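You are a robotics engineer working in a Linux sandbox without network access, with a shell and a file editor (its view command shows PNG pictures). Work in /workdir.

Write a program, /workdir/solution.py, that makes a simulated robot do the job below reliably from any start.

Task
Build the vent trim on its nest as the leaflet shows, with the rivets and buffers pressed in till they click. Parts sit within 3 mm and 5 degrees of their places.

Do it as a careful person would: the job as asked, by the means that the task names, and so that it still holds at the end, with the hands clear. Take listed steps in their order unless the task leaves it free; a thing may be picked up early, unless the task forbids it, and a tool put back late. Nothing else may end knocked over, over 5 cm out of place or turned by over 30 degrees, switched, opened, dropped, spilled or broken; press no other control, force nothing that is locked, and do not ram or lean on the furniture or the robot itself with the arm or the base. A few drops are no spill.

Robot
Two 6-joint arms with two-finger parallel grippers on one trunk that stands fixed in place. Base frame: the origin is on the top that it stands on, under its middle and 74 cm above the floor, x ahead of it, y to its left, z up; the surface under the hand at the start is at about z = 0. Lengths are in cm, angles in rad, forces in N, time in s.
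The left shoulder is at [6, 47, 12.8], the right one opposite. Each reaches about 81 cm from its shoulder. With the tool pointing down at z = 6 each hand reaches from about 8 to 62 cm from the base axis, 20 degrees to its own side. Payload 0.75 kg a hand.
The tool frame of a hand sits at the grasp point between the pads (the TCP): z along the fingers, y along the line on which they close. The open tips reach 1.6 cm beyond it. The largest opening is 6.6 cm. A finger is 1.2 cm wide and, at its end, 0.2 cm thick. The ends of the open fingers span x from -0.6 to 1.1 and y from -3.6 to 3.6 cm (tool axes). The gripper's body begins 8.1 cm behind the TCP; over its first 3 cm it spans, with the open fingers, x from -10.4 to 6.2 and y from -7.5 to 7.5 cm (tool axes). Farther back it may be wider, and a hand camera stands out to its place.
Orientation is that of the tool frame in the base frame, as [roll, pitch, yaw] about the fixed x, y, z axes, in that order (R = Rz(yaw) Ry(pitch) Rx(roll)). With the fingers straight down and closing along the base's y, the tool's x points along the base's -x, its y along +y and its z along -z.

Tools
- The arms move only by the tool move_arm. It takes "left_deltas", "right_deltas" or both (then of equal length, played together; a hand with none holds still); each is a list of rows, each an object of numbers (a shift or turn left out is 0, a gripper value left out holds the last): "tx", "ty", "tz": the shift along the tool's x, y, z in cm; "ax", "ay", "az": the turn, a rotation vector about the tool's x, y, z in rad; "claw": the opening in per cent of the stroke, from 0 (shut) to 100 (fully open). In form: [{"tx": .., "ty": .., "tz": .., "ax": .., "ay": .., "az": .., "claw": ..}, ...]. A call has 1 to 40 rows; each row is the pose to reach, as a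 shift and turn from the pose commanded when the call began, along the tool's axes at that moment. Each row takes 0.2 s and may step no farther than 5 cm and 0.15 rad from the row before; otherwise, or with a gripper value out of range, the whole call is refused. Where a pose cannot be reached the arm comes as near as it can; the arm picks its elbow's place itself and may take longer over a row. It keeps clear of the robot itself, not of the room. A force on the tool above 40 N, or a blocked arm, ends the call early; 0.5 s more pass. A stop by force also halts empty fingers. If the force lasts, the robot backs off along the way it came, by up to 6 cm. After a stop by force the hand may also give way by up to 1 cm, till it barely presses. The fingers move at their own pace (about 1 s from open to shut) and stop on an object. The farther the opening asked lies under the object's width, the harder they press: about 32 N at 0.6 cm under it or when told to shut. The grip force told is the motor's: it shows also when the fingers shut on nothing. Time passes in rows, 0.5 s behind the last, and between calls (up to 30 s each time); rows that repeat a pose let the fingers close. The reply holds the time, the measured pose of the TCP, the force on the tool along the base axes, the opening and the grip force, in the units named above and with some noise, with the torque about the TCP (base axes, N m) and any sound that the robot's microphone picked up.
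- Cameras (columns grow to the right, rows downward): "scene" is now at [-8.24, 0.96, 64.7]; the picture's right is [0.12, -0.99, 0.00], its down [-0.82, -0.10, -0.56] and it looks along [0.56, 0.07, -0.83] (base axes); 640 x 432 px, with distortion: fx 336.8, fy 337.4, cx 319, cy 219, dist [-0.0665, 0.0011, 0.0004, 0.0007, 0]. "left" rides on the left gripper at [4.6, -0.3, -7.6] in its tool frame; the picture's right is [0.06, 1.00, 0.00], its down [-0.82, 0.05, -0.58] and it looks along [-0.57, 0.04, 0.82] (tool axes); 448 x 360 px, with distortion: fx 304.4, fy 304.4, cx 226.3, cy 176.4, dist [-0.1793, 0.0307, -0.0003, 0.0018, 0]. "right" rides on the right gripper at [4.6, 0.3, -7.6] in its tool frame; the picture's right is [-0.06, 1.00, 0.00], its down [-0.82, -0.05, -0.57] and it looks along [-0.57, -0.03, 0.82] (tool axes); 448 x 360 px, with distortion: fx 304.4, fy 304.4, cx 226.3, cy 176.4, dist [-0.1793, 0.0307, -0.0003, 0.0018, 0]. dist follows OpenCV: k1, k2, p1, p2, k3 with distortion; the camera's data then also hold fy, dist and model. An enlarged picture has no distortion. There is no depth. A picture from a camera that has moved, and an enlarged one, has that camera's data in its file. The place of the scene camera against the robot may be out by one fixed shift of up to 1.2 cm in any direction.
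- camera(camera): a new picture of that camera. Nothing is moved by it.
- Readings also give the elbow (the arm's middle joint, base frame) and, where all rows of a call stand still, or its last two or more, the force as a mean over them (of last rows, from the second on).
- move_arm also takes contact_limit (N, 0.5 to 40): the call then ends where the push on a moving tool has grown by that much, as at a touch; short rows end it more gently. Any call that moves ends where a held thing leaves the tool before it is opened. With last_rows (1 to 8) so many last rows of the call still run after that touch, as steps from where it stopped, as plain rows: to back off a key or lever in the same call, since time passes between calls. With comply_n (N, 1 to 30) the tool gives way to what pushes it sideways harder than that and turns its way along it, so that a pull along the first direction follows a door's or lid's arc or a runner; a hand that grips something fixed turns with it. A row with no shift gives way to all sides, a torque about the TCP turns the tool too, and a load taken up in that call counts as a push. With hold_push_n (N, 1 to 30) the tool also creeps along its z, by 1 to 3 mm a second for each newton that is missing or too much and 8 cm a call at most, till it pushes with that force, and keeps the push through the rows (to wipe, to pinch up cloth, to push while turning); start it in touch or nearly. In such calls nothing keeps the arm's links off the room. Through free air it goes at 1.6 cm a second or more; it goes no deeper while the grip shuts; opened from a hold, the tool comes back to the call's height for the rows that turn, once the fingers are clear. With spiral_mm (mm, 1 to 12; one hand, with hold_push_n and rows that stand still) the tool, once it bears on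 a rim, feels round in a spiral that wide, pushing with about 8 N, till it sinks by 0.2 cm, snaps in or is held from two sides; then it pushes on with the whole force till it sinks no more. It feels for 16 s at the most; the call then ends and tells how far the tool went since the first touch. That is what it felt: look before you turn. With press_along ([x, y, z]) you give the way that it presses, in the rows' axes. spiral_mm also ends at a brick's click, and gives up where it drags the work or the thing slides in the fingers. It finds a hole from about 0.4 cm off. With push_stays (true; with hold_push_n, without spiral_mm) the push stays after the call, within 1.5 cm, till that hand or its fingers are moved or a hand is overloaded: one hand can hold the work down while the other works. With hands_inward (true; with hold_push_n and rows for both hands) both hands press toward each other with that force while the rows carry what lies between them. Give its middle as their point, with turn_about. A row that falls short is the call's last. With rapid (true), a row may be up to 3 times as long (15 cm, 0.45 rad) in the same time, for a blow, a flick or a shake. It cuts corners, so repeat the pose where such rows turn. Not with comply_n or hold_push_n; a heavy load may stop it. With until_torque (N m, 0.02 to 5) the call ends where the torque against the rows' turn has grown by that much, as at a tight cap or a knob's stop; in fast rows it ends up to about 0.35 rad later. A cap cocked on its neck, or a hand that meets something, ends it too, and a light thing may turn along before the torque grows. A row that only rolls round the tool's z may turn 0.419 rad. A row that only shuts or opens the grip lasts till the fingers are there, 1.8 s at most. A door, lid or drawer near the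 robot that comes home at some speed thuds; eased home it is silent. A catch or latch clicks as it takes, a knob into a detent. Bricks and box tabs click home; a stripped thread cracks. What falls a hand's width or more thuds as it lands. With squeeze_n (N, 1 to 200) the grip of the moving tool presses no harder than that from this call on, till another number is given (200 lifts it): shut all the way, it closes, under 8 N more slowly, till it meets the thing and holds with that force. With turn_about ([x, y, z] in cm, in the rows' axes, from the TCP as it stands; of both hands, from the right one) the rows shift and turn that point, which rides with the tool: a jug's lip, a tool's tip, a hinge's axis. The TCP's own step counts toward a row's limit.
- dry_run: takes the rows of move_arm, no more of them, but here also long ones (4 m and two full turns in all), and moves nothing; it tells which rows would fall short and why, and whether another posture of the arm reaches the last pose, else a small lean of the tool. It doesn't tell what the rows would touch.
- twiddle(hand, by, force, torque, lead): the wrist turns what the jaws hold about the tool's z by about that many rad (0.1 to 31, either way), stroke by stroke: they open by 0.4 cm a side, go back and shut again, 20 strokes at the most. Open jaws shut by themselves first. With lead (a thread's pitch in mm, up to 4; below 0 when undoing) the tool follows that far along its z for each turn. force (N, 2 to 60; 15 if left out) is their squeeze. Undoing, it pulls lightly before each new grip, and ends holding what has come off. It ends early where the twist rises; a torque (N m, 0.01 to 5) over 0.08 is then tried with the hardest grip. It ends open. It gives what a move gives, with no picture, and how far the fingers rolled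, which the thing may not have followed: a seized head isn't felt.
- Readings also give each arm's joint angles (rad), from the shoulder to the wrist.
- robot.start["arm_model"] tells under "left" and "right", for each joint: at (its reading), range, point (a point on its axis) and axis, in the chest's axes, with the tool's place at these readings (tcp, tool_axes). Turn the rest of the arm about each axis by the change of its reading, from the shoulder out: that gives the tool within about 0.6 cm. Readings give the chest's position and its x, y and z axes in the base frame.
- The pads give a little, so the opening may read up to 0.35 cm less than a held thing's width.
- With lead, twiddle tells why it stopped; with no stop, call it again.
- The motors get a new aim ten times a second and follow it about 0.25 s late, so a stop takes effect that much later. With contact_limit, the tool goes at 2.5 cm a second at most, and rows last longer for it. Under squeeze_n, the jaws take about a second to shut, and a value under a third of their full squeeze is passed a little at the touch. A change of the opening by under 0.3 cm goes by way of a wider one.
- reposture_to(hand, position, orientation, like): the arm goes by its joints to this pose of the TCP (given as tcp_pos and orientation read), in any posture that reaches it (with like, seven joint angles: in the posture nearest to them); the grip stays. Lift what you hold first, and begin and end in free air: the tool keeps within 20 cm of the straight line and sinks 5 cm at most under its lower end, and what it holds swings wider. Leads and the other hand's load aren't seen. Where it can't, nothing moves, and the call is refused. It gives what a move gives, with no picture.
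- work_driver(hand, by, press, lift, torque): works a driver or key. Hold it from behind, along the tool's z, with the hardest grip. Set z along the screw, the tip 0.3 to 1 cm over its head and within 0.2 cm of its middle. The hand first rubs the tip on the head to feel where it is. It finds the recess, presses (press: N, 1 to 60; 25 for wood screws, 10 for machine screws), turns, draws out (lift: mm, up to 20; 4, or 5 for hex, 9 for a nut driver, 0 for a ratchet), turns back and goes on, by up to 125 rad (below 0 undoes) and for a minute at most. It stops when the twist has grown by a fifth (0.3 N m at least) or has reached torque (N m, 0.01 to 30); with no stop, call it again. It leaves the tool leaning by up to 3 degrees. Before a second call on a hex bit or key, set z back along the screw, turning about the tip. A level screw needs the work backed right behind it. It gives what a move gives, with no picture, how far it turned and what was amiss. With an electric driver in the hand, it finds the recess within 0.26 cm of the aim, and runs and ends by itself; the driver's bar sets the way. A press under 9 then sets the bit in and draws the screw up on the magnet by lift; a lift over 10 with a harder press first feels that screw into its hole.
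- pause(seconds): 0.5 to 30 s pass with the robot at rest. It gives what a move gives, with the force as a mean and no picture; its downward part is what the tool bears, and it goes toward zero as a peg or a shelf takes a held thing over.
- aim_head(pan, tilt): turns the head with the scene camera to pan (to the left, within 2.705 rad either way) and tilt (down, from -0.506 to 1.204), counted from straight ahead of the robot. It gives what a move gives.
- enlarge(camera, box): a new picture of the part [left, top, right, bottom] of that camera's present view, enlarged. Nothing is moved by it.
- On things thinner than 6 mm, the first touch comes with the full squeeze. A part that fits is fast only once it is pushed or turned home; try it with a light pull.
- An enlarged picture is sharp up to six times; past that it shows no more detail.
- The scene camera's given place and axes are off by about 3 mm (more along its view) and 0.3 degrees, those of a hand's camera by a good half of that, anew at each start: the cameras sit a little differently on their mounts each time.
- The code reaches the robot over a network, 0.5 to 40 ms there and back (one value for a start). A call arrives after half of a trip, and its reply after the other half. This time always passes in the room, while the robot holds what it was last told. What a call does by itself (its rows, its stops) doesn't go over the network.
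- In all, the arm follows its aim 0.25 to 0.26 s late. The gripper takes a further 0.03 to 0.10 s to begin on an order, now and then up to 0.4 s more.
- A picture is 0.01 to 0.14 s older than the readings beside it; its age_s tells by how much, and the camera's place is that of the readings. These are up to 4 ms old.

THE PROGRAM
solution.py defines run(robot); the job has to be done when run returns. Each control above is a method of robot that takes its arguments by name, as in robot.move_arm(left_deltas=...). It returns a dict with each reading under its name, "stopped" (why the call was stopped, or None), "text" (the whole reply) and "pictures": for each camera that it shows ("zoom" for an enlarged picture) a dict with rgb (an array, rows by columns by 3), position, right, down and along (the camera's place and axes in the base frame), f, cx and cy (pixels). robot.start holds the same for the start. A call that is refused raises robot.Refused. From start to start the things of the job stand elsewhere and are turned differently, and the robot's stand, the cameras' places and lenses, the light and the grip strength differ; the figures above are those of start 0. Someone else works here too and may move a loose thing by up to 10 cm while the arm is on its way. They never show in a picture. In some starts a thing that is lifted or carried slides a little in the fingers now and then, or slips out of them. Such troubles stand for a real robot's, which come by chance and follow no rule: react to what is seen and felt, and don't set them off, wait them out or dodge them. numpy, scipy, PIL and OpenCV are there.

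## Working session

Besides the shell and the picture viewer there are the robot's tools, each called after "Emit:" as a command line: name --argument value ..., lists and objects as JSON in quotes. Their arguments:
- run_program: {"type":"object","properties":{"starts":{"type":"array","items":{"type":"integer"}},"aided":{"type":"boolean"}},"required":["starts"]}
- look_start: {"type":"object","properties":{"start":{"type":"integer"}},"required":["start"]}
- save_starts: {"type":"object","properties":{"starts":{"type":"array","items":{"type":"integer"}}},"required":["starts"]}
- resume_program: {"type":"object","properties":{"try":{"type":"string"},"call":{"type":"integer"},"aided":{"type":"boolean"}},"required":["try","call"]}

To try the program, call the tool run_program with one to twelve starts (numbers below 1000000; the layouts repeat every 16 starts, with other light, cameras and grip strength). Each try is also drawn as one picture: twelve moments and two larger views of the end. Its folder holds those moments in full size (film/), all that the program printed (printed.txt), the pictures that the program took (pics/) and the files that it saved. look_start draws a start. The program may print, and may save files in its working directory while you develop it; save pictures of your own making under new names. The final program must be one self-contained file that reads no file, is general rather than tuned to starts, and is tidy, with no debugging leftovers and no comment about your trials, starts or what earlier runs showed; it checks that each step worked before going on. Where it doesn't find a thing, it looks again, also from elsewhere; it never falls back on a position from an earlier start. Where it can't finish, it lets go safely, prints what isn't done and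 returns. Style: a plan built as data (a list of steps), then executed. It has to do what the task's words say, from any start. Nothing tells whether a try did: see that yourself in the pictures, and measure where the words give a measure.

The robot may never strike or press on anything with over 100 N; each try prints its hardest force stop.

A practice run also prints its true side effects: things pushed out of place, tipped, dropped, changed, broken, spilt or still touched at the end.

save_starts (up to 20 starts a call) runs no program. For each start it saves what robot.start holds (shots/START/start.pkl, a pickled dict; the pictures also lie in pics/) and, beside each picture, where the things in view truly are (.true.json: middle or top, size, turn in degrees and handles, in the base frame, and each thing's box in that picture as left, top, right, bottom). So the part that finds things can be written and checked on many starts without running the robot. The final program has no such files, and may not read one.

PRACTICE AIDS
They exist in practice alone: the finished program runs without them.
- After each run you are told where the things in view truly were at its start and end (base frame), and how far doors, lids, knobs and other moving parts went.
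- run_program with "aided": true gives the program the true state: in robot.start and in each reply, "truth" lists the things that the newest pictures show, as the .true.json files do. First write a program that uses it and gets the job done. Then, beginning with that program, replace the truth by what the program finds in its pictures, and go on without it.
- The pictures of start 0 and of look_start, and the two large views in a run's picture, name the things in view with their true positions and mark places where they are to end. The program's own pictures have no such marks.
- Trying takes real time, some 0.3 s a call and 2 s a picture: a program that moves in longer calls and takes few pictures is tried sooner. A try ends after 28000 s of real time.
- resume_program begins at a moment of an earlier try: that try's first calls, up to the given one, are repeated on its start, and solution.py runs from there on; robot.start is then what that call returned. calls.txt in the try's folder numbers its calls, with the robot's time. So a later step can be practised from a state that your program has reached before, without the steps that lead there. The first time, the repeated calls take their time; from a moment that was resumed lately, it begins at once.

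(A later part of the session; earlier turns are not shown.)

```bash
cd /workdir/dev/src; cat a_base.py b_shapes.py c_parts.py
```

```text
"""Builds the vent trim on its nest.

Parts are found and followed by fitting their outlines to the pictures. One Kalman filter
holds their poses together with the errors of the arms and cameras, so every picture also
calibrates the robot. Lengths are in cm, angles in rad and forces in N; a pose is a 4x4 matrix.
"""
from collections import namedtuple
from functools import cached_property, lru_cache
from itertools import product

import cv2
import numpy as np
from scipy import ndimage
from scipy.linalg import block_diag
from scipy.spatial import ConvexHull, cKDTree
from scipy.spatial.distance import cdist

# ------------------------------------------------------------------ poses

X, Y, Z = range(3)
UP = np.array([0.0, 0.0, 1.0])


def shift(x=0.0, y=0.0, z=0.0):
    pose = np.tile(np.eye(4), np.broadcast(x, y, z).shape + (1, 1))
    pose[..., X, 3], pose[..., Y, 3], pose[..., Z, 3] = x, y, z
    return pose


def turn(axis, angle):
    pose = np.tile(np.eye(4), np.shape(angle) + (1, 1))
    i, j = (axis + 1) % 3, (axis + 2) % 3
    pose[..., i, i] = pose[..., j, j] = np.cos(angle)
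    pose[..., j, i], pose[..., i, j] = np.sin(angle), -np.sin(angle)
    return pose


def from_twist(twist):
    """The pose for a shift and a rotation vector, given as six numbers."""
    pose = np.eye(4)
    pose[:3, :3], pose[:3, 3] = cv2.Rodrigues(np.array(twist[3:], float))[0], twist[:3]
    return pose


def to_twist(pose):
    return np.concatenate([pose[:3, 3], cv2.Rodrigues(pose[:3, :3].copy())[0].ravel()])


def between(a, b):
    """Pose b as seen from pose a."""
    return np.linalg.inv(a) @ b


def apply(pose, points):
    return np.atleast_2d(points) @ np.swapaxes(pose[..., :3, :3], -1, -2) + pose[..., None, :3, 3]


def length(vectors):
    return np.linalg.norm(vectors, axis=-1)


def unit(vectors):
    return vectors / (length(vectors)[..., None] + 1e-12)


def tilt_of(pose):
    return np.arccos(np.clip(pose[..., Z, Z], -1, 1))


def heading(vector):
    return np.arctan2(vector[..., Y], vector[..., X])


# ------------------------------------------------------------------ arm kinematics

SHOULDER = {"left": np.array([6.0, 47.0, 12.8]), "right": np.array([6.0, -47.0, 12.8])}
UPPER_ARM, ELBOW_OFFSET, FOREARM, HAND = 30.0, 5.955, 30.0, 19.98
JOINT_AXES = (Z, Y, Y, Z, Y, Z)
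JOINT_LOW = np.array([-2.6, -1.5, 0.45, -2.6, 0.25, -2.95])
JOINT_HIGH = np.array([2.6, 1.19, 3.0, 2.6, 2.13, 2.95])


def joint_frames(side, joints):
    """The frames of the six joints; the last one is the tool's."""
    links = (SHOULDER[side], 0, (ELBOW_OFFSET, 0, UPPER_ARM), (0, 0, FOREARM), 0, (0, 0, HAND))
    frames = [np.eye(4)]
    for i, (axis, link) in enumerate(zip(JOINT_AXES, links)):
        step = turn(axis, joints[..., i])
        step[..., :3, 3] = link
        frames.append(frames[-1] @ step)
    return frames[1:]


def tool_pose(side, joints):
    return joint_frames(side, joints)[-1]


def tool_jacobian(side, joints, point=None):
    """Shift of a point on the tool and turn of the tool for each joint, in base axes."""
    frames = joint_frames(side, joints)
    point = frames[-1][:3, 3] if point is None else point
    axes = np.array([frame[:3, axis] for frame, axis in zip(frames, JOINT_AXES)])
    return np.c_[np.cross(axes, point - np.array(frames)[:, :3, 3]), axes].T


def joints_for(side, pose):
    """Elbow-up joint angles for tool poses; NaN where they are out of reach."""
    wrist = pose[..., :3, 3] - HAND * pose[..., :3, Z] - SHOULDER[side]
    out, up, span = length(wrist[..., :2]), wrist[..., Z], length(wrist)
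    upper = np.hypot(UPPER_ARM, ELBOW_OFFSET)
    cosine = (upper ** 2 + span ** 2 - FOREARM ** 2) / (2 * upper * span)
    lean = np.arctan2(out, up) - np.arccos(np.where(np.abs(cosine) <= 1, cosine, np.nan))
    forearm = np.arctan2(out - upper * np.sin(lean), up - upper * np.cos(lean))
    waist, shoulder = heading(wrist), lean - np.arctan2(ELBOW_OFFSET, UPPER_ARM)
    rest = np.swapaxes(turn(Z, waist) @ turn(Y, forearm), -1, -2) @ pose
    return np.stack([waist, shoulder, forearm - shoulder, heading(rest[..., Z]), tilt_of(rest),
                     np.arctan2(rest[..., Z, Y], -rest[..., Z, X])], -1)


def joint_margin(joints):
    return np.nan_to_num(np.minimum(joints - JOINT_LOW, JOINT_HIGH - joints).min(-1), nan=-1.0)
# ------------------------------------------------------------------ shapes

EDGE_STEP = 0.07


def edge_samples(start, end, face_a, face_b):
    """Rows of (point, tangent, normal of one face, normal of the other) along an edge."""
    start, end = np.array(start, float), np.array(end, float)
    count = max(1, round(length(end - start) / EDGE_STEP))
    rows = np.tile([start, unit(end - start), face_a, face_b], (count, 1, 1))
    rows[:, 0] += (end - start) * ((np.arange(count) + 0.5) / count)[:, None]
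    return rows


def sides_of(polygon, height):
    corners = np.c_[np.array(polygon), np.full(len(polygon), height)]
    return zip(corners, np.roll(corners, -1, 0))


class Shape:
    """A solid, known by its edges and by a test for points inside it."""

    def __init__(self, edges):
        self.edges = np.concatenate(edges)
        self.low, self.high = self.edges[:, 0].min(0), self.edges[:, 0].max(0)
        self.corners = np.array(list(product(*zip(self.low, self.high))))

    def inside(self, points):
        raise NotImplementedError

    @cached_property
    def cloud(self):
        """Points on the solid's edges and just under its surface."""
        axes = [np.linspace(low + 0.04, high - 0.04, int((high - low) / 0.25) + 2)
                for low, high in zip(self.low, self.high)]
        points = np.stack(np.meshgrid(*axes), -1)
        solid = self.inside(points)
        return np.r_[points[solid & ~ndimage.binary_erosion(solid)], self.edges[::5, 0]]

    @cached_property
    def sparse_cloud(self):
        return self.cloud[np.unique(np.rint(self.cloud / 1.5), axis=0, return_index=True)[1]]

    def hides(self, points, eye):
        """Which of the points lie behind the solid, seen from the eye."""
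        ray = eye - points + 1e-9
        limits = (np.array([self.low, self.high])[:, None] - points) / ray
        enter, leave = limits.min(0).max(1).clip(0, 1), limits.max(0).min(1).clip(0, 1)
        hidden = leave > enter
        steps = np.linspace(enter[hidden], leave[hidden], 24)[..., None]
        hidden[hidden] = self.inside(points[hidden] + steps * ray[hidden]).any(0)
        return hidden

    def outline(self, eye):
        """Points, tangents, outward normals and weights of the edges turned to the eye."""
        point, tangent, face_a, face_b = np.swapaxes(self.edges, 0, 1)
        ray = eye - point
        sees_a, sees_b = (ray * face_a).sum(1) > 0, (ray * face_b).sum(1) > 0
        flatness = (face_a * face_b).sum(1)
        rim = sees_a != sees_b
        weight = rim + (sees_a & sees_b) * np.select([flatness > 0.9999, flatness < 0.6], [1, 0.3])
        outward = unit(np.cross(ray, tangent))
        outward *= np.sign((outward * (face_a + face_b)).sum(1))[:, None]
        outward = np.where(rim[:, None], outward, unit(face_a + face_b))
        return [column[weight > 0] for column in (point, tangent, outward, weight)]


class Turned(Shape):
    """A body of revolution about z; the profile lists (z, radius) from the bottom up."""

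    def __init__(self, profile):
        self.profile = np.array(profile, float)
        corners = np.array([(radius, 0, z) for z, radius in profile], float)
        faces = [-UP, *unit(np.cross([0, 1, 0], np.diff(corners, axis=0))), UP]
        sides = 48
        half = turn(Z, np.pi / sides)[:3, :3]
        edges = []
        for i, corner in enumerate(corners):
            count = round(2 * np.pi * corner[X] / EDGE_STEP)
            edges.append(self.around(np.array([[corner, (0, 1, 0), faces[i], faces[i + 1]]]), count))
            if i and corner[Z] > corners[i - 1, Z]:
                flank = edge_samples(corners[i - 1], corner, half @ faces[i], half.T @ faces[i])
                edges.append(self.around(flank, sides))
        super().__init__(edges)

    @staticmethod
    def around(rows, count):
        return np.concatenate([rows @ turn(Z, 2 * np.pi * i / count)[:3, :3] for i in range(count)])

    def inside(self, points):
        return length(points[..., :2]) < np.interp(points[..., Z], *self.profile.T, left=0, right=0)


class Plate(Shape):
    """A flat-bottomed part. Each layer sets the height within a polygon; later ones prevail."""
    CELL = 0.025

    def __init__(self, layers, pins=(), shiny=False):
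        corners = np.concatenate([polygon for polygon, _ in layers])
        self.origin, self.shiny = corners.min(0) - 0.5, shiny
        self.heights = np.zeros(self.cell(corners.max(0) + 0.5)[::-1], np.float32)
        for polygon, height in layers:
            cv2.fillPoly(self.heights, [self.cell(np.array(polygon))], height)
        edges = []
        for polygon, _ in layers:
            for start, end in sides_of(polygon, 0.0):
                edges += self.wall_edges(start, end) + self.wall_edges(end, start)
        for (x, y), pin in pins:
            edges.append(pin.edges + np.outer([1, 0, 0, 0], [x, y, 0]))
            cv2.fillPoly(self.heights, [self.cell(disc(x, y, pin.high[X] / 2))], pin.high[Z])
        super().__init__(edges)

    def wall_edges(self, start, end):
        normal = unit(np.cross(end - start, UP))
        top = edge_samples(start, end, normal, UP)
        inner, outer = (self.height(top[:, 0] + side * normal) for side in (-0.05, 0.05))
        foot = edge_samples(start, end, normal, -UP)[(inner > 0) & (outer == 0)]
        top[:, 0, Z] = inner
        return [top[inner > outer], foot]

    def outline(self, eye):
        """The sides of a shiny plate mirror the bench, so its top edges show better than its foot."""
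        point, tangent, outward, weight = super().outline(eye)
        return point, tangent, outward, np.where(point[:, Z] > 0, 1, 0.3) if self.shiny else weight

    def cell(self, points):
        return np.rint((points[..., :2] - self.origin) / self.CELL).astype(np.int32)

    def height(self, points):
        cells = self.cell(points).clip(0, np.array(self.heights.shape[::-1]) - 1)
        return self.heights[cells[..., Y], cells[..., X]]

    def inside(self, points):
        return (points[..., Z] > 0) & (points[..., Z] < self.height(points))


class Blocks(Shape):
    """Convex solids, each given by its corners, with lines (start, end, normal) drawn on them."""

    def __init__(self, *blocks, lines=()):
        hulls = [ConvexHull(corners) for corners in blocks]
        self.planes = [np.unique(hull.equations.round(5), axis=0) for hull in hulls]
        edges = [edge_samples(start, end, normal, normal) for start, end, normal in lines]
        for hull in hulls:
            normals = hull.equations[:, :3]
            for i, neighbours in enumerate(hull.neighbors):
                for j in neighbours[neighbours > i]:
                    if normals[i] @ normals[j] < 0.99:
                        ends = hull.points[np.intersect1d(hull.simplices[i], hull.simplices[j])]
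                        rows = edge_samples(*ends, normals[i], normals[j])
                        edges.append(rows[~self.inside(rows[:, 0] + 0.003 * (normals[i] + normals[j]))])
        super().__init__(edges)

    def inside(self, points):
        return np.any([(points @ planes[:, :3].T + planes[:, 3] < 0).all(-1) for planes in self.planes], 0)


def box(x0, x1, y0, y1):
    return np.array([(x0, y0), (x1, y0), (x1, y1), (x0, y1)], float)


def rounded_block(half_x, half_y, low, high, radius):
    core = np.array([half_x, half_y, (high - low) / 2]) - radius
    corner = core + radius * unit(np.array(list(product((0, 1), repeat=3))[1:]))
    return np.concatenate([corner * signs for signs in product((-1, 1), repeat=3)]) + UP * (low + high) / 2


def disc(x, y, radius):
    angles = np.arange(32) * np.pi / 16
    return np.c_[x + radius * np.cos(angles), y + radius * np.sin(angles)]


def mirrored(*points):
    """The points and, in reverse order, their mirror images in x."""
    return np.array([*points, *[(-x, y) for x, y in points[::-1]]], float)


def holes(centres, radius=0.31):
    return [(disc(x, y, radius), 0.0) for x, y in centres]
# ------------------------------------------------------------------ the parts

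NEST_TOP, CARRIER_TOP, POCKET_FLOOR, COVER_TOP = 1.2, 1.17, 0.47, 1.07
PROUD = 0.5                                         # how far a stud stands out when it is let go
NEST_PINS = mirrored((12.7, 2.22))
EAR_HOLES = mirrored((12.7, 1.8))
TAB_HOLES = mirrored((6.0, 6.4))
RIM_HOLES = mirrored((10.3, 4.5), (4.0, -5.1))
BAR_HOLES = mirrored((4.0, 0.0))


def nest_shape():
    pin = Turned([(NEST_TOP, 0.4), (2.68, 0.4), (2.98, 0.22)])
    return Plate([(box(-16.69, 16.69, -1.99, 0.38), 0.51), (box(-14.45, 14.45, -9.2, 9.2), NEST_TOP)],
                 pins=[(centre, pin) for centre in NEST_PINS], shiny=True)


def carrier_shape():
    pin = Turned([(CARRIER_TOP, 0.27), (1.55, 0.27), (1.8, 0.15)])
    layers = [(mirrored((11.48, 4.99), (11.48, -3.7), (5.0, -7.59)), CARRIER_TOP),
              (box(-13.98, 13.98, 0.61, 2.99), CARRIER_TOP)]
    layers += [(box(x - 1.19, x + 1.19, 4.5, 7.59), CARRIER_TOP) for x in (-6, 6)]
    layers += [(box(x - 0.76, x + 0.76, near, 4.06), POCKET_FLOOR)
               for x, near in mirrored((2, -6.66), (6, -5.66))]
    layers += [(mirrored((9.21, 2.71), (9.21, -2.4), (4.37, -5.31)), 0.0)]
    layers += holes(mirrored((10.3, 3.2), (4.0, 3.8), (4.0, -6.4))) + holes(TAB_HOLES) + holes(EAR_HOLES, 0.43)
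    return Plate(layers, pins=[(centre, pin) for centre in mirrored((8.0, 3.8), (10.3, -1.2))])


def rim_shape():
    band = np.r_[mirrored((11.06, 5.86), (11.06, -2.12), (4.87, -5.86)),
                 mirrored((-9.54, 5.86), (-9.54, -1.27), (-4.46, -4.34))]
    return Plate([(band, COVER_TOP)] + holes(RIM_HOLES, 0.3))


def bar_shape():
    return Plate([(box(-9.16, 9.16, -0.76, 0.76), COVER_TOP)] + holes(BAR_HOLES, 0.3))


def vane_shape(half, rib):
    stripe = sides_of(box(-0.31, 0.31, 0.3 - rib, rib - 0.3), 1.48)
    return Blocks(rounded_block(0.7, half, 0, 0.58, 0.06), rounded_block(0.68, rib, 0.2, 1.42, 0.26),
                  lines=[(start, end, UP) for start, end in stripe])


def holder_shape():
    return Plate([(box(-9, 9, -4, 4), 1.57)] + holes(product((-6.75, -2.25, 2.25, 6.75), (-2.25, 2.25)), 0.3))


def rivet_shape():
    return Turned([(-2.1, 0.15), (-1.88, 0.28), (0, 0.28), (0, 0.7), (0.55, 0.7), (0.7, 0.55)])


def buffer_shape():
    return Turned([(-1.1, 0.15), (-0.88, 0.28), (0, 0.28), (0, 0.75), (0.9, 0.75), (1.2, 0.52)])


def leaflet_shape():
    """The leaning board on its stand, with the frames printed on it."""
    board = turn(X, np.radians(60))
    lines = [((-20, y, 0), (20, y, 0)) for y in (9.7, 18.5, 27.2)]
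    lines += [((x, low, 0), (x, high, 0))
              for x, low, high in ((-10.1, 1, 27.2), (0, 9.7, 27.2), (5, 1, 9.7), (10.1, 9.7, 27.2))]
    return Blocks([(x, y, z) for x in (-21, 21) for y, z in ((0, 0), (15.1, 26.15), (16, 0))],
                  lines=[(*apply(board, line), board[:3, Z]) for line in lines])


# Cross-sections of a finger: z, its x range, and its y range counted from half the opening.
FINGER = np.array([(1.555, -0.2, 0.8, -0.01, 0.145), (-3.2, -1.97, 1.72, 0.48, 2.275),
                   (-4.7, -2.6, 2.6, 0.62, 2.7), (-6.3, -2.8, 2.7, 0.75, 2.7)])
TIP = shift(0.3, 0.0, 1.555)


@lru_cache(64)
def finger_shape(width, sections=4, grown=0.0):
    """Both fingers in the tool's frame."""
    rings = [[(x, width / 2 + y, z) for x, y in product((x0, x1), (y0, y1))]
             for z, x0, x1, y0, y1 in FINGER[:sections] + grown * np.array([1, -1, 1, -1, 1])]
    return Blocks(*[np.array(a + b) * [1, side, 1] for a, b in zip(rings, rings[1:]) for side in (-1, 1)])


@lru_cache(64)
def finger_balls(width):
    """Rows of (x, y, z, radius) that fill both fingers."""
    balls = []
    for z in (1.48, 1.25, 0.95, 0.55, 0.0, -0.7, -1.6, -2.8, -4.2, -5.6, -7.0):
        x0, x1, y0, y1 = (np.interp(-z, -FINGER[:, 0], column) for column in FINGER.T[1:])
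        radius = (y1 - y0) / 2
        balls += [(x, side * (width + y0 + y1) / 2, z, 1.15 * radius)
                  for x in np.linspace(x0 + radius, x1 - radius, 4 if z > 0.5 else 3) for side in (-1, 1)]
    return np.array(balls)


HAND_BALLS = np.array([(x, y, -9.6, 2.0) for x in (-1.9, 1.4) for y in (-6.1, -3, 0, 3, 6.1)]
                      + [(5.2, 0, -8.0, 1.7), (4.5, 0, -11.0, 2.2), (-5.5, 0, -11.0, 2.9)]
                      + [(-8.8, y, z, 2.4) for y in (-1, 1) for z in (-10.2, -12.5)]
                      + [(0, 0, z, 4.5) for z in (-13.5, -17.0, -20.0)])


def resting(shape, tilt):
    """The pose of a shape that is tipped about its y and lies on the level z = 0, about the origin."""
    points = apply(turn(Y, tilt), shape.edges[:, 0])
    return shift(-(points[:, X].min() + points[:, X].max()) / 2, 0, -points[:, Z].min()) @ turn(Y, tilt)


class Kind:
    """A sort of thing. Its grasps are poses of the fingertips in its own frame."""
    round = False

    def __init__(self, name, shape, count=1, tilts=(0,), symmetry=1, grips=(), width=0.0, depth=0.0):
        self.name, self.shape, self.count, self.width, self.depth = name, shape, count, width, depth
        self.rests = [resting(shape, np.radians(tilt)) for tilt in tilts]
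        self.symmetries = turn(Z, np.arange(symmetry) * 2 * np.pi / symmetry)
        self.grasps = np.array([shift(x, y, z + 0.5 * abs(np.sin(lean))) @ turn(Z, yaw + flip) @ turn(Y, np.pi + lean)
                                for x, y, z, yaw in grips for flip in (0, np.pi)
                                for lean in np.radians(np.arange(-45, 36, 5))])


class Stud(Kind):
    """A rivet or buffer: it is held by its head, at any angle to its axis."""
    round = True

    def __init__(self, name, shape, count, tilts, grip_height):
        super().__init__(name, shape, count, tilts, symmetry=24, width=2 * shape.high[X], depth=-shape.low[Z] - PROUD)
        self.grasps = shift(z=grip_height) @ turn(Y, np.radians(np.arange(0, 360, 4))) @ shift(z=0.25)


NEST = Kind("nest", nest_shape())
LEAFLET = Kind("leaflet", leaflet_shape())
HOLDER = Kind("rivet holder", holder_shape())
CARRIER = Kind("carrier", carrier_shape(), grips=[(0, 3.85, 0.25, 0), (0, -6.45, 0.25, 0)], width=2.3, depth=1.8)
RIM = Kind("rim", rim_shape(), grips=[(0, -5.1, 0.25, 0)], width=1.55, depth=0.65)
BAR = Kind("closing bar", bar_shape(), symmetry=2, grips=[(0, 0, 0.25, 0)], width=1.55, depth=0.65)
LONG_VANE = Kind("long vane", vane_shape(5.3, 3.71), 2, symmetry=2, grips=[(0, 0, 0.4, np.pi / 2)], width=1.4, depth=0.7)
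SHORT_VANE = Kind("short vane", vane_shape(4.8, 3.01), 2, symmetry=2, grips=[(0, 0, 0.4, np.pi / 2)], width=1.4, depth=0.7)
RIVET = Stud("rivet", rivet_shape(), 6, tilts=(77.4, 180, 45), grip_height=0.28)
BUFFER = Stud("buffer", buffer_shape(), 2, tilts=(0, 90, 180), grip_height=0.5)
```

```bash
cd /workdir/dev/src; cat d_vision.py e_belief.py f_arm.py
```

```text
# ------------------------------------------------------------------ fitting shapes to pictures

Fit = namedtuple("Fit", "twist information support seen surprise")


class Picture:
    """A picture with its lens model; points are given in the camera's frame."""

    def __init__(self, data):
        self.rgb = np.asarray(data["rgb"], np.float32)
        self.size = np.array(self.rgb.shape[1::-1])
        self.focal = np.array([data["f"], data.get("fy", data["f"])])
        self.centre = np.array([data["cx"], data["cy"]])
        self.distortion = np.array(data.get("dist", np.zeros(5)), float)
        left, _, right = np.linalg.svd(np.c_[data["right"], data["down"], data["along"]])
        self.read_pose = shift(*data["position"])
        self.read_pose[:3, :3] = left @ right

    def project(self, points):
        flat = points[..., :2] / np.maximum(points[..., 2:], 1e-3)
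        square = np.minimum((flat ** 2).sum(-1, keepdims=True), 2.5)
        k1, k2, p1, p2 = self.distortion[:4]
        scale = 1 + k1 * square + k2 * square ** 2 + 2 * flat.clip(-2, 2) @ [[p2], [p1]]
        return (flat * scale + square * [p2, p1]) * self.focal + self.centre

    def rays(self, pixels):
        flat = ((np.array(pixels, float) - self.centre) / self.focal).reshape(-1, 1, 2)
        flat = (cv2.undistortPoints(flat, np.eye(3), self.distortion) if len(flat) else flat).reshape(-1, 2)
        return np.c_[flat, np.ones(len(flat))]

    def on_level(self, camera, pixels, level):
        """Where the rays through pixels meet a level plane, for a camera at that pose."""
        rays = self.rays(pixels) @ camera[:3, :3].T
        return camera[:3, 3] + rays * (level - camera[Z, 3]) / np.minimum(rays[:, 2:], -0.01)

    def shows(self, pixels, border=4):
        return ((pixels > border) & (pixels < self.size - 1 - border)).all(-1)

    @cached_property
    def smooth(self):
        return cv2.GaussianBlur(self.rgb, (0, 0), 0.9)

    @cached_property
    def grain(self):
        """The brightness slope that noise alone gives."""
        return 0.15 + 1.5 * np.median(np.abs(self.smooth[:, 2:] - self.smooth[:, :-2])[::3, ::3]) / 2

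    @cached_property
    def edge_map(self):
        """Thin sharp edges; the two channels hold twice the angle of their normal."""
        def slopes(image):
            return (cv2.Sobel(image, -1, 1, 0) + 1j * cv2.Sobel(image, -1, 0, 1)) / 8

        fine = (slopes(self.smooth) ** 2).mean(-1)
        wide = np.abs((slopes(cv2.GaussianBlur(self.rgb, (0, 0), 3.0)) ** 2).mean(-1))
        slope = np.sqrt(fine)
        strength = (np.abs(slope) - 1.15 * np.sqrt(wide)) / self.grain
        thin = cv2.Canny(np.int16(50 * slope.real), np.int16(50 * slope.imag),
                         75 * self.grain, 125 * self.grain, L2gradient=True) > 0
        edges = thin * np.clip(strength / 2.5 - 0.2, 0, 1) * fine / (np.abs(fine) + 1e-9)
        return np.dstack([edges.real, edges.imag]).astype(np.float32)

    def nearest_edges(self, pixels, normals, reach):
        """Offset along each normal to the best edge within reach, and how clear that edge is."""
        steps = np.arange(-np.ceil(reach.max()) - 6, np.ceil(reach.max()) + 7)
        lines = pixels[:, None] + steps[:, None] * normals[:, None]
        along = normals[:, None, ::-1] * [1, -1]
        profiles = [sample(self.smooth, lines + side * along) for side in (-1.5, 0, 1.5)]
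        profile, drift = np.mean(profiles, 0), length(profiles[2] - profiles[0])[:, 5:-5] / (3 * np.sqrt(3))
        slope = length(profile[:, 5:-3] - profile[:, 3:-5]) / (2 * np.sqrt(3))
        wide = length(profile[:, 8:] - profile[:, :-8]) / (8 * np.sqrt(3))
        before, peak, after = slope[:, :-2], slope[:, 1:-1], slope[:, 2:]
        aligned = (peak > before) & (peak >= after) & (drift < 0.5 * peak + 0.5 * self.grain)
        strength = aligned * np.maximum(peak - 1.15 * wide[:, 1:-1], 0) / self.grain
        offset = steps[5:-5] + 0.5 * (after - before) / np.maximum(2 * peak - before - after, 1e-6)
        merit = np.sqrt(strength) * np.exp(-(offset / reach[:, None]) ** 2)
        best = np.arange(len(pixels)), merit.argmax(1)
        return offset[best].clip(steps[0], steps[-1]), np.clip(strength[best] / 1.2 - 0.4, 0, 1)


def sample(image, pixels):
    return cv2.remap(image, pixels.astype(np.float32), None, cv2.INTER_LINEAR, borderMode=cv2.BORDER_REPLICATE)


class Contour:
    """The visible outline of a shape in a picture, and how a small twist of the shape moves it."""
    MOST_POINTS = 450

    def __init__(self, picture, shape, pose, hidden=None):
        eye = np.linalg.inv(pose)[:3, 3]
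        point, tangent, outward, weight = shape.outline(eye)
        keep = np.flatnonzero(picture.shows(picture.project(apply(pose, point))))
        stride = max(1, round(len(keep) / self.MOST_POINTS))
        keep = keep[::stride]
        clear = point[keep] + 0.06 * outward[keep] + 0.25 * unit(eye - point[keep])
        keep = keep[~shape.hides(clear, eye)]
        if hidden:
            keep = keep[~hidden(apply(pose, point[keep]))]
        point, tangent, outward, self.weight = point[keep], tangent[keep], outward[keep], weight[keep]
        self.seen = self.weight.sum() * stride * EDGE_STEP
        self.pixels = picture.project(apply(pose, point))
        moves = [tangent, outward, *np.eye(3), *[np.cross(axis, point) for axis in np.eye(3)]]
        flows = np.stack([picture.project(apply(pose, point + 1e-3 * move)) - self.pixels for move in moves], -1) * 1e3
        self.normals, self.flow = unit(flows[:, ::-1, 0] * [1, -1]), flows[..., 2:]
        self.slope = np.einsum("ni,nij->nj", self.normals, self.flow)
        self.noise = np.hypot(0.45, 0.018 * picture.focal[0] / length(eye - point))
        silhouette = np.abs(((eye - point) * outward).sum(1)) < 1e-6
        self.swell = silhouette * np.sign((flows[..., 1] * self.normals).sum(1)) * 1.5 * self.noise

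    def stiffness(self):
        """The mean square of the outline's shift in pixels, as a quadratic form of the twist."""
        return self.slope.T @ (self.weight[:, None] * self.slope) / self.weight.sum()

    def importance(self):
        """Weights that favour edges of a rare direction, such as the ends of a long part."""
        common = self.normals.T @ (self.weight[:, None] * self.normals) / self.weight.sum()
        rarity = (self.normals @ np.linalg.inv(common + 0.05 * np.eye(2)) * self.normals).sum(1)
        return self.weight * rarity / (self.weight @ rarity)


def rough_twist(picture, contour, spread):
    """The twist within the spread that lays the contour on edges best, by an annealed random search."""
    random = np.random.default_rng(0)
    prior, stiffness = np.linalg.inv(spread), contour.stiffness()
    few = slice(None, None, 1 + len(contour.pixels) // 250)
    pixels, flow, weight = contour.pixels[few], contour.flow[few], contour.importance()[few]
    angle = 2 * heading(contour.normals[few])
    wanted = np.c_[np.cos(angle), np.sin(angle)].astype(np.float32)
    finest = max(1.3, 1.3 * np.median(contour.noise))
    widest = np.clip(0.3 * np.sqrt(np.trace(stiffness @ spread)), finest, 3 * finest + 3)
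    twists = random.normal(size=(1500, 6)) @ np.linalg.cholesky(spread).T * np.linspace(0, 1.8, 1500)[:, None] ** 0.5
    for blur in np.geomspace(widest, finest, 4):
        field = cv2.GaussianBlur(picture.edge_map, (0, 0), blur) * np.float32(2.5 * blur)
        for step in (0.8, 0.5, 0.3):
            places = pixels + (twists @ flow.reshape(-1, 6).T).reshape(len(twists), -1, 2)
            match = np.einsum("tni,ni->tn", sample(field, places), wanted).clip(0, 1) @ weight / weight.sum()
            best = twists[np.argsort(0.004 * ((twists @ prior) * twists).sum(1) - match)[:40]]
            scatter = np.linalg.cholesky(np.linalg.inv(4 * prior + stiffness / (step * blur) ** 2))
            twists = np.r_[best, np.repeat(best, 7, 0) + random.normal(size=(280, 6)) @ scatter.T]
    return twists[0]


def fit_shape(picture, shape, pose, spread, hidden):
    """Fits a shape, expected at a pose in the camera's frame with a covariance, to the picture.

    Glare and rounded edges make an outline swell or shrink; that is fitted too, as a seventh unknown.
    """
    state, prior = np.zeros(7), block_diag(np.linalg.inv(spread), 1.0)
    contour = Contour(picture, shape, pose, hidden)
    if len(contour.pixels) >= 15 and np.trace(contour.stiffness() @ spread) > np.median(contour.noise) ** 2:
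        state[:6] = rough_twist(picture, contour, spread)
    for reach in (5.0, 3.5, 3.0):
        contour = Contour(picture, shape, pose @ from_twist(state[:6]), hidden)
        if len(contour.pixels) < 15:
            return Fit(state[:6], np.zeros((6, 6)), 0.0, 0.0, 0.0)
        offset, clarity = picture.nearest_edges(contour.pixels, contour.normals, reach * contour.noise)
        offset, slope = offset - contour.swell * state[6], np.c_[contour.slope, contour.swell]
        independent = np.clip(contour.seen / 0.6, 4, 12) / contour.weight.sum()
        for _ in range(4):
            agreement = clarity * np.exp(-(offset / (0.8 * reach * contour.noise)) ** 2)
            weighted = slope.T * (independent * contour.weight * agreement / contour.noise ** 2)
            certainty = weighted @ slope + prior
            step = np.linalg.solve(certainty, weighted @ offset - prior @ state)
            state, offset = state + step, offset - slope @ step
    twist, prior = state[:6], prior[:6, :6]
    information = np.linalg.inv(np.linalg.inv(certainty)[:6, :6]) - prior
    support = np.average(agreement, weights=contour.weight * contour.importance())
    return Fit(twist, information, support, contour.seen, twist @ prior @ twist)


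def sweep(picture, camera, kind, rest, centre, reach, count, mask=True):
    """The best poses for a thing that rests, turned any way, within reach of a centre.

    The picture's edges and the shape's outline are both cast on a level plane and correlated.
    """
    shape = kind.shape
    points = apply(rest, shape.edges[:, 0])
    radius, level = length(points[:, :2]).max(), centre[Z] + 0.8 * points[:, Z].max()
    cell = max(0.08, radius / 40, np.max(reach) / 150)
    inner = int((radius + 2) / cell)
    outer = inner + np.ceil(np.broadcast_to(reach, 2) / cell).astype(int)

    def cast(pixels, normals, weights, half):
        places = picture.on_level(camera, pixels, level) - centre
        steps = picture.on_level(camera, pixels + normals[:, ::-1] * [1, -1], level) - centre - places
        cells = np.rint(places[:, :2] / cell).astype(int)
        keep = (np.abs(cells) <= half).all(1)
        angle, amount = 2 * heading(steps), weights * length(steps) / cell
        grid = np.zeros((*(2 * np.broadcast_to(half, 2) + 1), 2), np.float32)
        np.add.at(grid, tuple((cells[keep] + half).T), (np.c_[np.cos(angle), np.sin(angle)] * amount[:, None])[keep])
        return grid

    rows, columns = np.nonzero(picture.edge_map.any(-1) & mask)
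    places = picture.on_level(camera, np.c_[columns, rows], level)
    keep = (np.abs(places - centre)[:, :2] < outer * cell).all(1)
    rows, columns = rows[keep], columns[keep]
    edges = picture.edge_map[rows, columns]
    normals = np.c_[np.cos(heading(edges) / 2), np.sin(heading(edges) / 2)]
    field = 3 * cv2.GaussianBlur(cast(np.c_[columns, rows], normals, length(edges), outer), (0, 0), 1.1)
    field /= np.maximum(length(field), 1)[..., None]
    found = []
    alike = len(kind.symmetries) if abs(rest[Z, Z]) > 0.99 else 1
    for yaw in np.arange(0, 2 * np.pi / alike, 2.2 * cell / radius):
        pose = shift(*centre) @ turn(Z, yaw) @ rest
        contour = Contour(picture, shape, between(camera, pose))
        if len(contour.pixels) >= 15:
            template = cast(contour.pixels, contour.normals, contour.importance(), inner)
            scores = cv2.matchTemplate(field, template / length(template).sum(), cv2.TM_CCORR)
            best = np.unravel_index(scores.argmax(), scores.shape)
            found.append((scores[best], shift(*(best - outer + inner) * cell) @ pose))
    poses = []
    for score, pose in sorted(found, key=lambda item: -item[0]):
        corners = apply(pose, shape.corners)
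        if all(length(corners - apply(other, shape.corners)).max() > 10 * cell for _, other in poses):
            poses.append((score, pose))
    return poses[:count]
# ------------------------------------------------------------------ what is known, and how well


class Belief:
    """A Kalman filter over all unknown errors. A frame is anything with pose() and unknowns()."""

    def __init__(self):
        self.mean, self.covariance = np.zeros(0), np.zeros((0, 0))

    def add(self, sigma):
        first = len(self.mean)
        self.mean = np.r_[self.mean, np.zeros(len(sigma))]
        self.covariance = block_diag(self.covariance, np.diag(np.square(sigma)))
        return np.arange(first, len(self.mean))

    def relate(self, base, frame):
        """The frame's pose in the base frame, and its twist for a change of each unknown."""
        poses = base.pose(), frame.pose()
        pose, slope = between(*poses), np.zeros((6, len(self.mean)))
        for which, moved in enumerate((base, frame)):
            for i in moved.unknowns():
                self.mean[i] += 1e-3
                nudged = (moved.pose(), poses[1]) if which == 0 else (poses[0], moved.pose())
                self.mean[i] -= 1e-3
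                change = between(pose, between(*nudged))
                spin = (change - change.T)[[2, 0, 1], [1, 2, 0]] / 2
                slope[:, i] += np.r_[change[:3, 3], spin] * 1e3
        return pose, slope

    def spread(self, slope):
        return slope @ self.covariance @ slope.T

    def update(self, slope, spread, fit):
        """Takes in a fit that was made with this spread as its prior."""
        gain = self.covariance @ slope.T @ np.linalg.inv(spread)
        remaining = np.linalg.inv(np.linalg.inv(spread) + fit.information)
        self.mean += gain @ fit.twist
        self.covariance -= gain @ (spread - remaining) @ gain.T
        self.covariance = (self.covariance + self.covariance.T) / 2

    def redefine(self, index, slope):
        """Makes these unknowns zero-mean errors that follow the present ones by the given slope."""
        change = np.eye(len(self.mean))
        change[index] = slope
        self.mean[index], self.covariance = 0, change @ self.covariance @ change.T

    def loosen(self, index, covariance):
        self.covariance[np.ix_(index, index)] += covariance

    def fade(self, index, kept, sigma):
        self.mean[index] *= kept
        self.covariance[index] *= kept
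        self.covariance[:, index] *= kept
        self.loosen(index, np.diag(np.square(sigma)) * (1 - kept ** 2))


class Frame:
    """A frame given by a function for its pose and the unknowns which that function reads."""

    def __init__(self, pose, index=()):
        self.pose, self.index = pose, index

    def unknowns(self):
        return self.index


TABLE = Frame(shift)


class Body:
    """A thing whose pose is followed; it rests on the table, on another body or in a hand."""

    def __init__(self, belief):
        self.belief, self.index = belief, belief.add(np.zeros(6))
        self.kind, self.shape, self.parent, self.anchor = None, None, TABLE, np.eye(4)

    def local_pose(self):
        return self.anchor @ from_twist(self.belief.mean[self.index])

    def pose(self):
        return self.parent.pose() @ self.local_pose()

    def unknowns(self):
        return [*self.parent.unknowns(), *self.index]

    def set(self, kind, local_pose, parent=TABLE):
        self.kind, self.shape, self.parent, self.anchor = kind, kind.shape, parent, local_pose
        self.belief.redefine(self.index, 0)

    def hand_to(self, parent):
        self.anchor, slope = self.belief.relate(parent, self)
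        self.parent = parent
        self.belief.redefine(self.index, slope)

    def fold(self):
        self.anchor = self.local_pose()
        self.belief.mean[self.index] = 0

    def leeway(self, sigma):
        """The covariance of its twist for shifts and turns of these sizes along its parent's axes.

        A turn counts as the way that it moves the body's far end.
        """
        turned = self.local_pose()[:3, :3]
        axes = block_diag(turned, turned / length(self.shape.corners).max())
        return axes.T @ np.diag(np.square(sigma)) @ axes

    def loosen(self, sigma):
        self.belief.loosen(self.index, self.leeway(sigma))
# ------------------------------------------------------------------ moving an arm

STROKE = 6.6
FLEX = [0.02] * 3 + [0.001] * 3
COMPLIANCE = np.array([3.0, 2.85, 3.0, 9.0, 7.5, 9.0]) / 1e5      # rad per N cm
FRICTION = np.array([5.0, 2.6, 6.0, 1.6, 2.0, 4.5]) / 1e3         # lag of each joint, in rad
FRICTION_BY_LOAD = np.array([0, 1.35, 0, 0, 0, 0]) / 1e5          # more lag, in rad per N cm


class Trouble(Exception):
    """A step did not go as planned."""


def gravity_torque(side, joints):
    """The torque that the arm's own weight puts on each joint, in N cm."""
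    frames = joint_frames(side, joints)
    shoulder, elbow, wrist, tool = (frames[i][:3, 3] for i in (1, 2, 3, 5))
    centres = np.array([(shoulder + 2 * elbow) / 3, (elbow + wrist) / 2, (wrist + tool) / 2])
    return np.array([np.cross(centres[first:] - frame[:3, 3], -7.85 * UP).sum(0) @ frame[:3, axis]
                     for frame, axis, first in zip(frames, JOINT_AXES, (0, 0, 1, 2, 2, 2))])


def moved_balls(pose, balls):
    centres = apply(pose, balls[:, :3])
    return np.concatenate([centres, np.broadcast_to(balls[:, 3:], centres.shape[:-1] + (1,))], -1)


class Arm:
    """An arm as a frame: pose() is where its tool truly is, which the readings only come near."""

    def __init__(self, cell, side):
        self.cell, self.belief, self.side = cell, cell.belief, side
        self.zeros = self.belief.add([0.025, 0.012, 0.012, 0.06, 0.06, 0.06])
        self.base = self.belief.add([0.7, 0.7, 0.4])
        self.flex = self.belief.add(FLEX)
        self.mount = self.belief.add([0.2] * 3 + [0.004] * 3)
        self.read(cell.robot.start)
        self.camera_seat = between(self.read_pose, cell.lenses[side].read_pose)
        self.command = shift(z=0.6) @ self.read_pose
        self.friction, self.sag = FRICTION.copy(), np.zeros(6)      # both are refined with every move
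        self.held = None

    def read(self, reply):
        roll, pitch, yaw = reply[self.side + "_orientation"]
        self.read_pose = shift(*reply[self.side + "_tcp_pos"]) @ turn(Z, yaw) @ turn(Y, pitch) @ turn(X, roll)
        self.joints = joints_for(self.side, self.read_pose)
        self.width = reply[self.side + "_width"]

    def unknowns(self):
        return [*self.zeros, *self.base, *self.flex]

    def pose(self):
        errors = self.belief.mean
        return (shift(*errors[self.base]) @ tool_pose(self.side, self.joints + errors[self.zeros])
                @ from_twist(errors[self.flex]))

    def tip(self):
        return self.pose() @ TIP

    def joints_at(self, tips):
        """The joint readings at which the fingertips truly have these poses."""
        errors = self.belief.mean
        poses = shift(*-errors[self.base]) @ tips @ np.linalg.inv(from_twist(errors[self.flex]) @ TIP)
        return joints_for(self.side, poses) - errors[self.zeros]

    def link_balls(self, joints):
        frames = joint_frames(self.side, joints)
        upper = np.array([(ELBOW_OFFSET * share ** 3, 0, UPPER_ARM * share, 4.2) for share in (0.7, 0.85, 1)])
        fore = np.array([(0, 0, FOREARM * share, 4.0) for share in np.arange(1, 7) / 7])
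        return np.concatenate([moved_balls(frames[1], upper), moved_balls(frames[2], fore)], -2)

    def balls(self):
        hand = moved_balls(self.pose(), np.r_[HAND_BALLS, finger_balls(round(self.width, 1))[::3]])
        return np.r_[self.link_balls(self.joints), hand]

    def aim(self, joints, trend=0.0, push=0.0):
        """The pose to command so that joints which move this way stop at these angles, pushing down so hard."""
        torque = gravity_torque(self.side, joints)
        if push:
            true = joints + self.belief.mean[self.zeros]
            torque += push * tool_jacobian(self.side, true, (tool_pose(self.side, true) @ TIP)[:3, 3])[Z]
        lag = trend * (self.friction + FRICTION_BY_LOAD * np.abs(torque))
        return tool_pose(self.side, joints + lag + self.sag - COMPLIANCE * torque)

    def send(self, commands, opening=None, **options):
        for first in range(0, len(commands), 40):
            batch = commands[first:first + 40]
            rows = [dict(zip(("tx", "ty", "tz", "ax", "ay", "az"), to_twist(between(self.command, pose)).tolist()))
                    for pose in batch]
            if opening is not None:
                rows[0]["claw"] = float(np.clip(100 * opening / STROKE, 0, 100))
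            reply = self.cell.note(self.cell.robot.move_arm(**{self.side + "_deltas": rows}, **options))
            self.command = self.read_pose if reply["stopped"] else batch[-1]
            if reply["stopped"]:
                raise Trouble(reply["stopped"])

    def follow(self, tips, pushes=0.0, opening=None):
        """Takes the fingertips through poses, one to a row. The last row eases off, so that no joint creeps on."""
        commands, last, trend = [self.command], self.joints, np.zeros(6)
        for joints, push in zip(self.joints_at(tips), np.broadcast_to(pushes, len(tips))):
            if np.isnan(joints).any():
                raise Trouble("a pose is out of reach")
            trend, last = np.clip(trend + (joints - last) / 1e-3, -1, 1), joints
            commands += list(straight(commands[-1], self.aim(joints, trend, push), 4.8, 0.14))
        travelled = length(tips[-1, :3, 3] - self.tip()[:3, 3]) / 15 + length(last - self.joints)
        self.belief.fade(self.flex, np.exp(-travelled ** 2), FLEX)
        self.send([*commands[1:], commands[-1], self.aim(last, 0.0, push)], opening)
        if not np.any(pushes):
            short = np.clip(last - self.joints, -0.006, 0.006) * (np.abs(trend) == 1)
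            self.friction, self.sag = self.friction + 0.08 * trend * short, self.sag + 0.2 * short

    def slide(self, tip, pace=1.0, opening=None):
        """A straight move of the fingertips; pace is the step for each row."""
        self.follow(straight(self.tip(), tip, pace, 0.08 * pace, eased=True), opening=opening)

    def settle(self, tip, within=0.12, opening=None):
        """A straight move, repeated until the fingertips are truly there."""
        for _ in range(4):
            self.slide(tip, opening=opening)
            if length(between(self.tip(), tip)[:3, 3]) < within:
                break

    def synchronise(self):
        """Rows count from the commanded pose, which is not told; a move to a given pose makes it known."""
        pose = self.command = self.aim(self.joints)
        angles = [np.arctan2(pose[Z, Y], pose[Z, Z]), -np.arcsin(pose[Z, X]), heading(pose[:, X])]
        self.cell.note(self.cell.robot.reposture_to(hand=self.side, position=pose[:3, 3].tolist(),
                                                    orientation=np.array(angles).tolist()))

    def grip(self, opening):
        self.send([self.command], opening)


def straight(start, end, step, turn_step, eased=False):
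    """Poses from start (left out) to end."""
    twist = to_twist(between(start, end))
    count = int(max(length(twist[:3]) / step, length(twist[3:]) / turn_step) + 1)
    shares = ease(count) if eased else np.arange(1, count + 1) / count
    return np.array([start @ from_twist(twist * share) for share in shares])


def ease(count):
    """Shares of a way, for at least count steps, that begin and end gently."""
    steps = np.r_[0.3, np.ones(max(count - 1, 0)), 0.5, 0.2]
    return np.cumsum(steps) / steps.sum()
```

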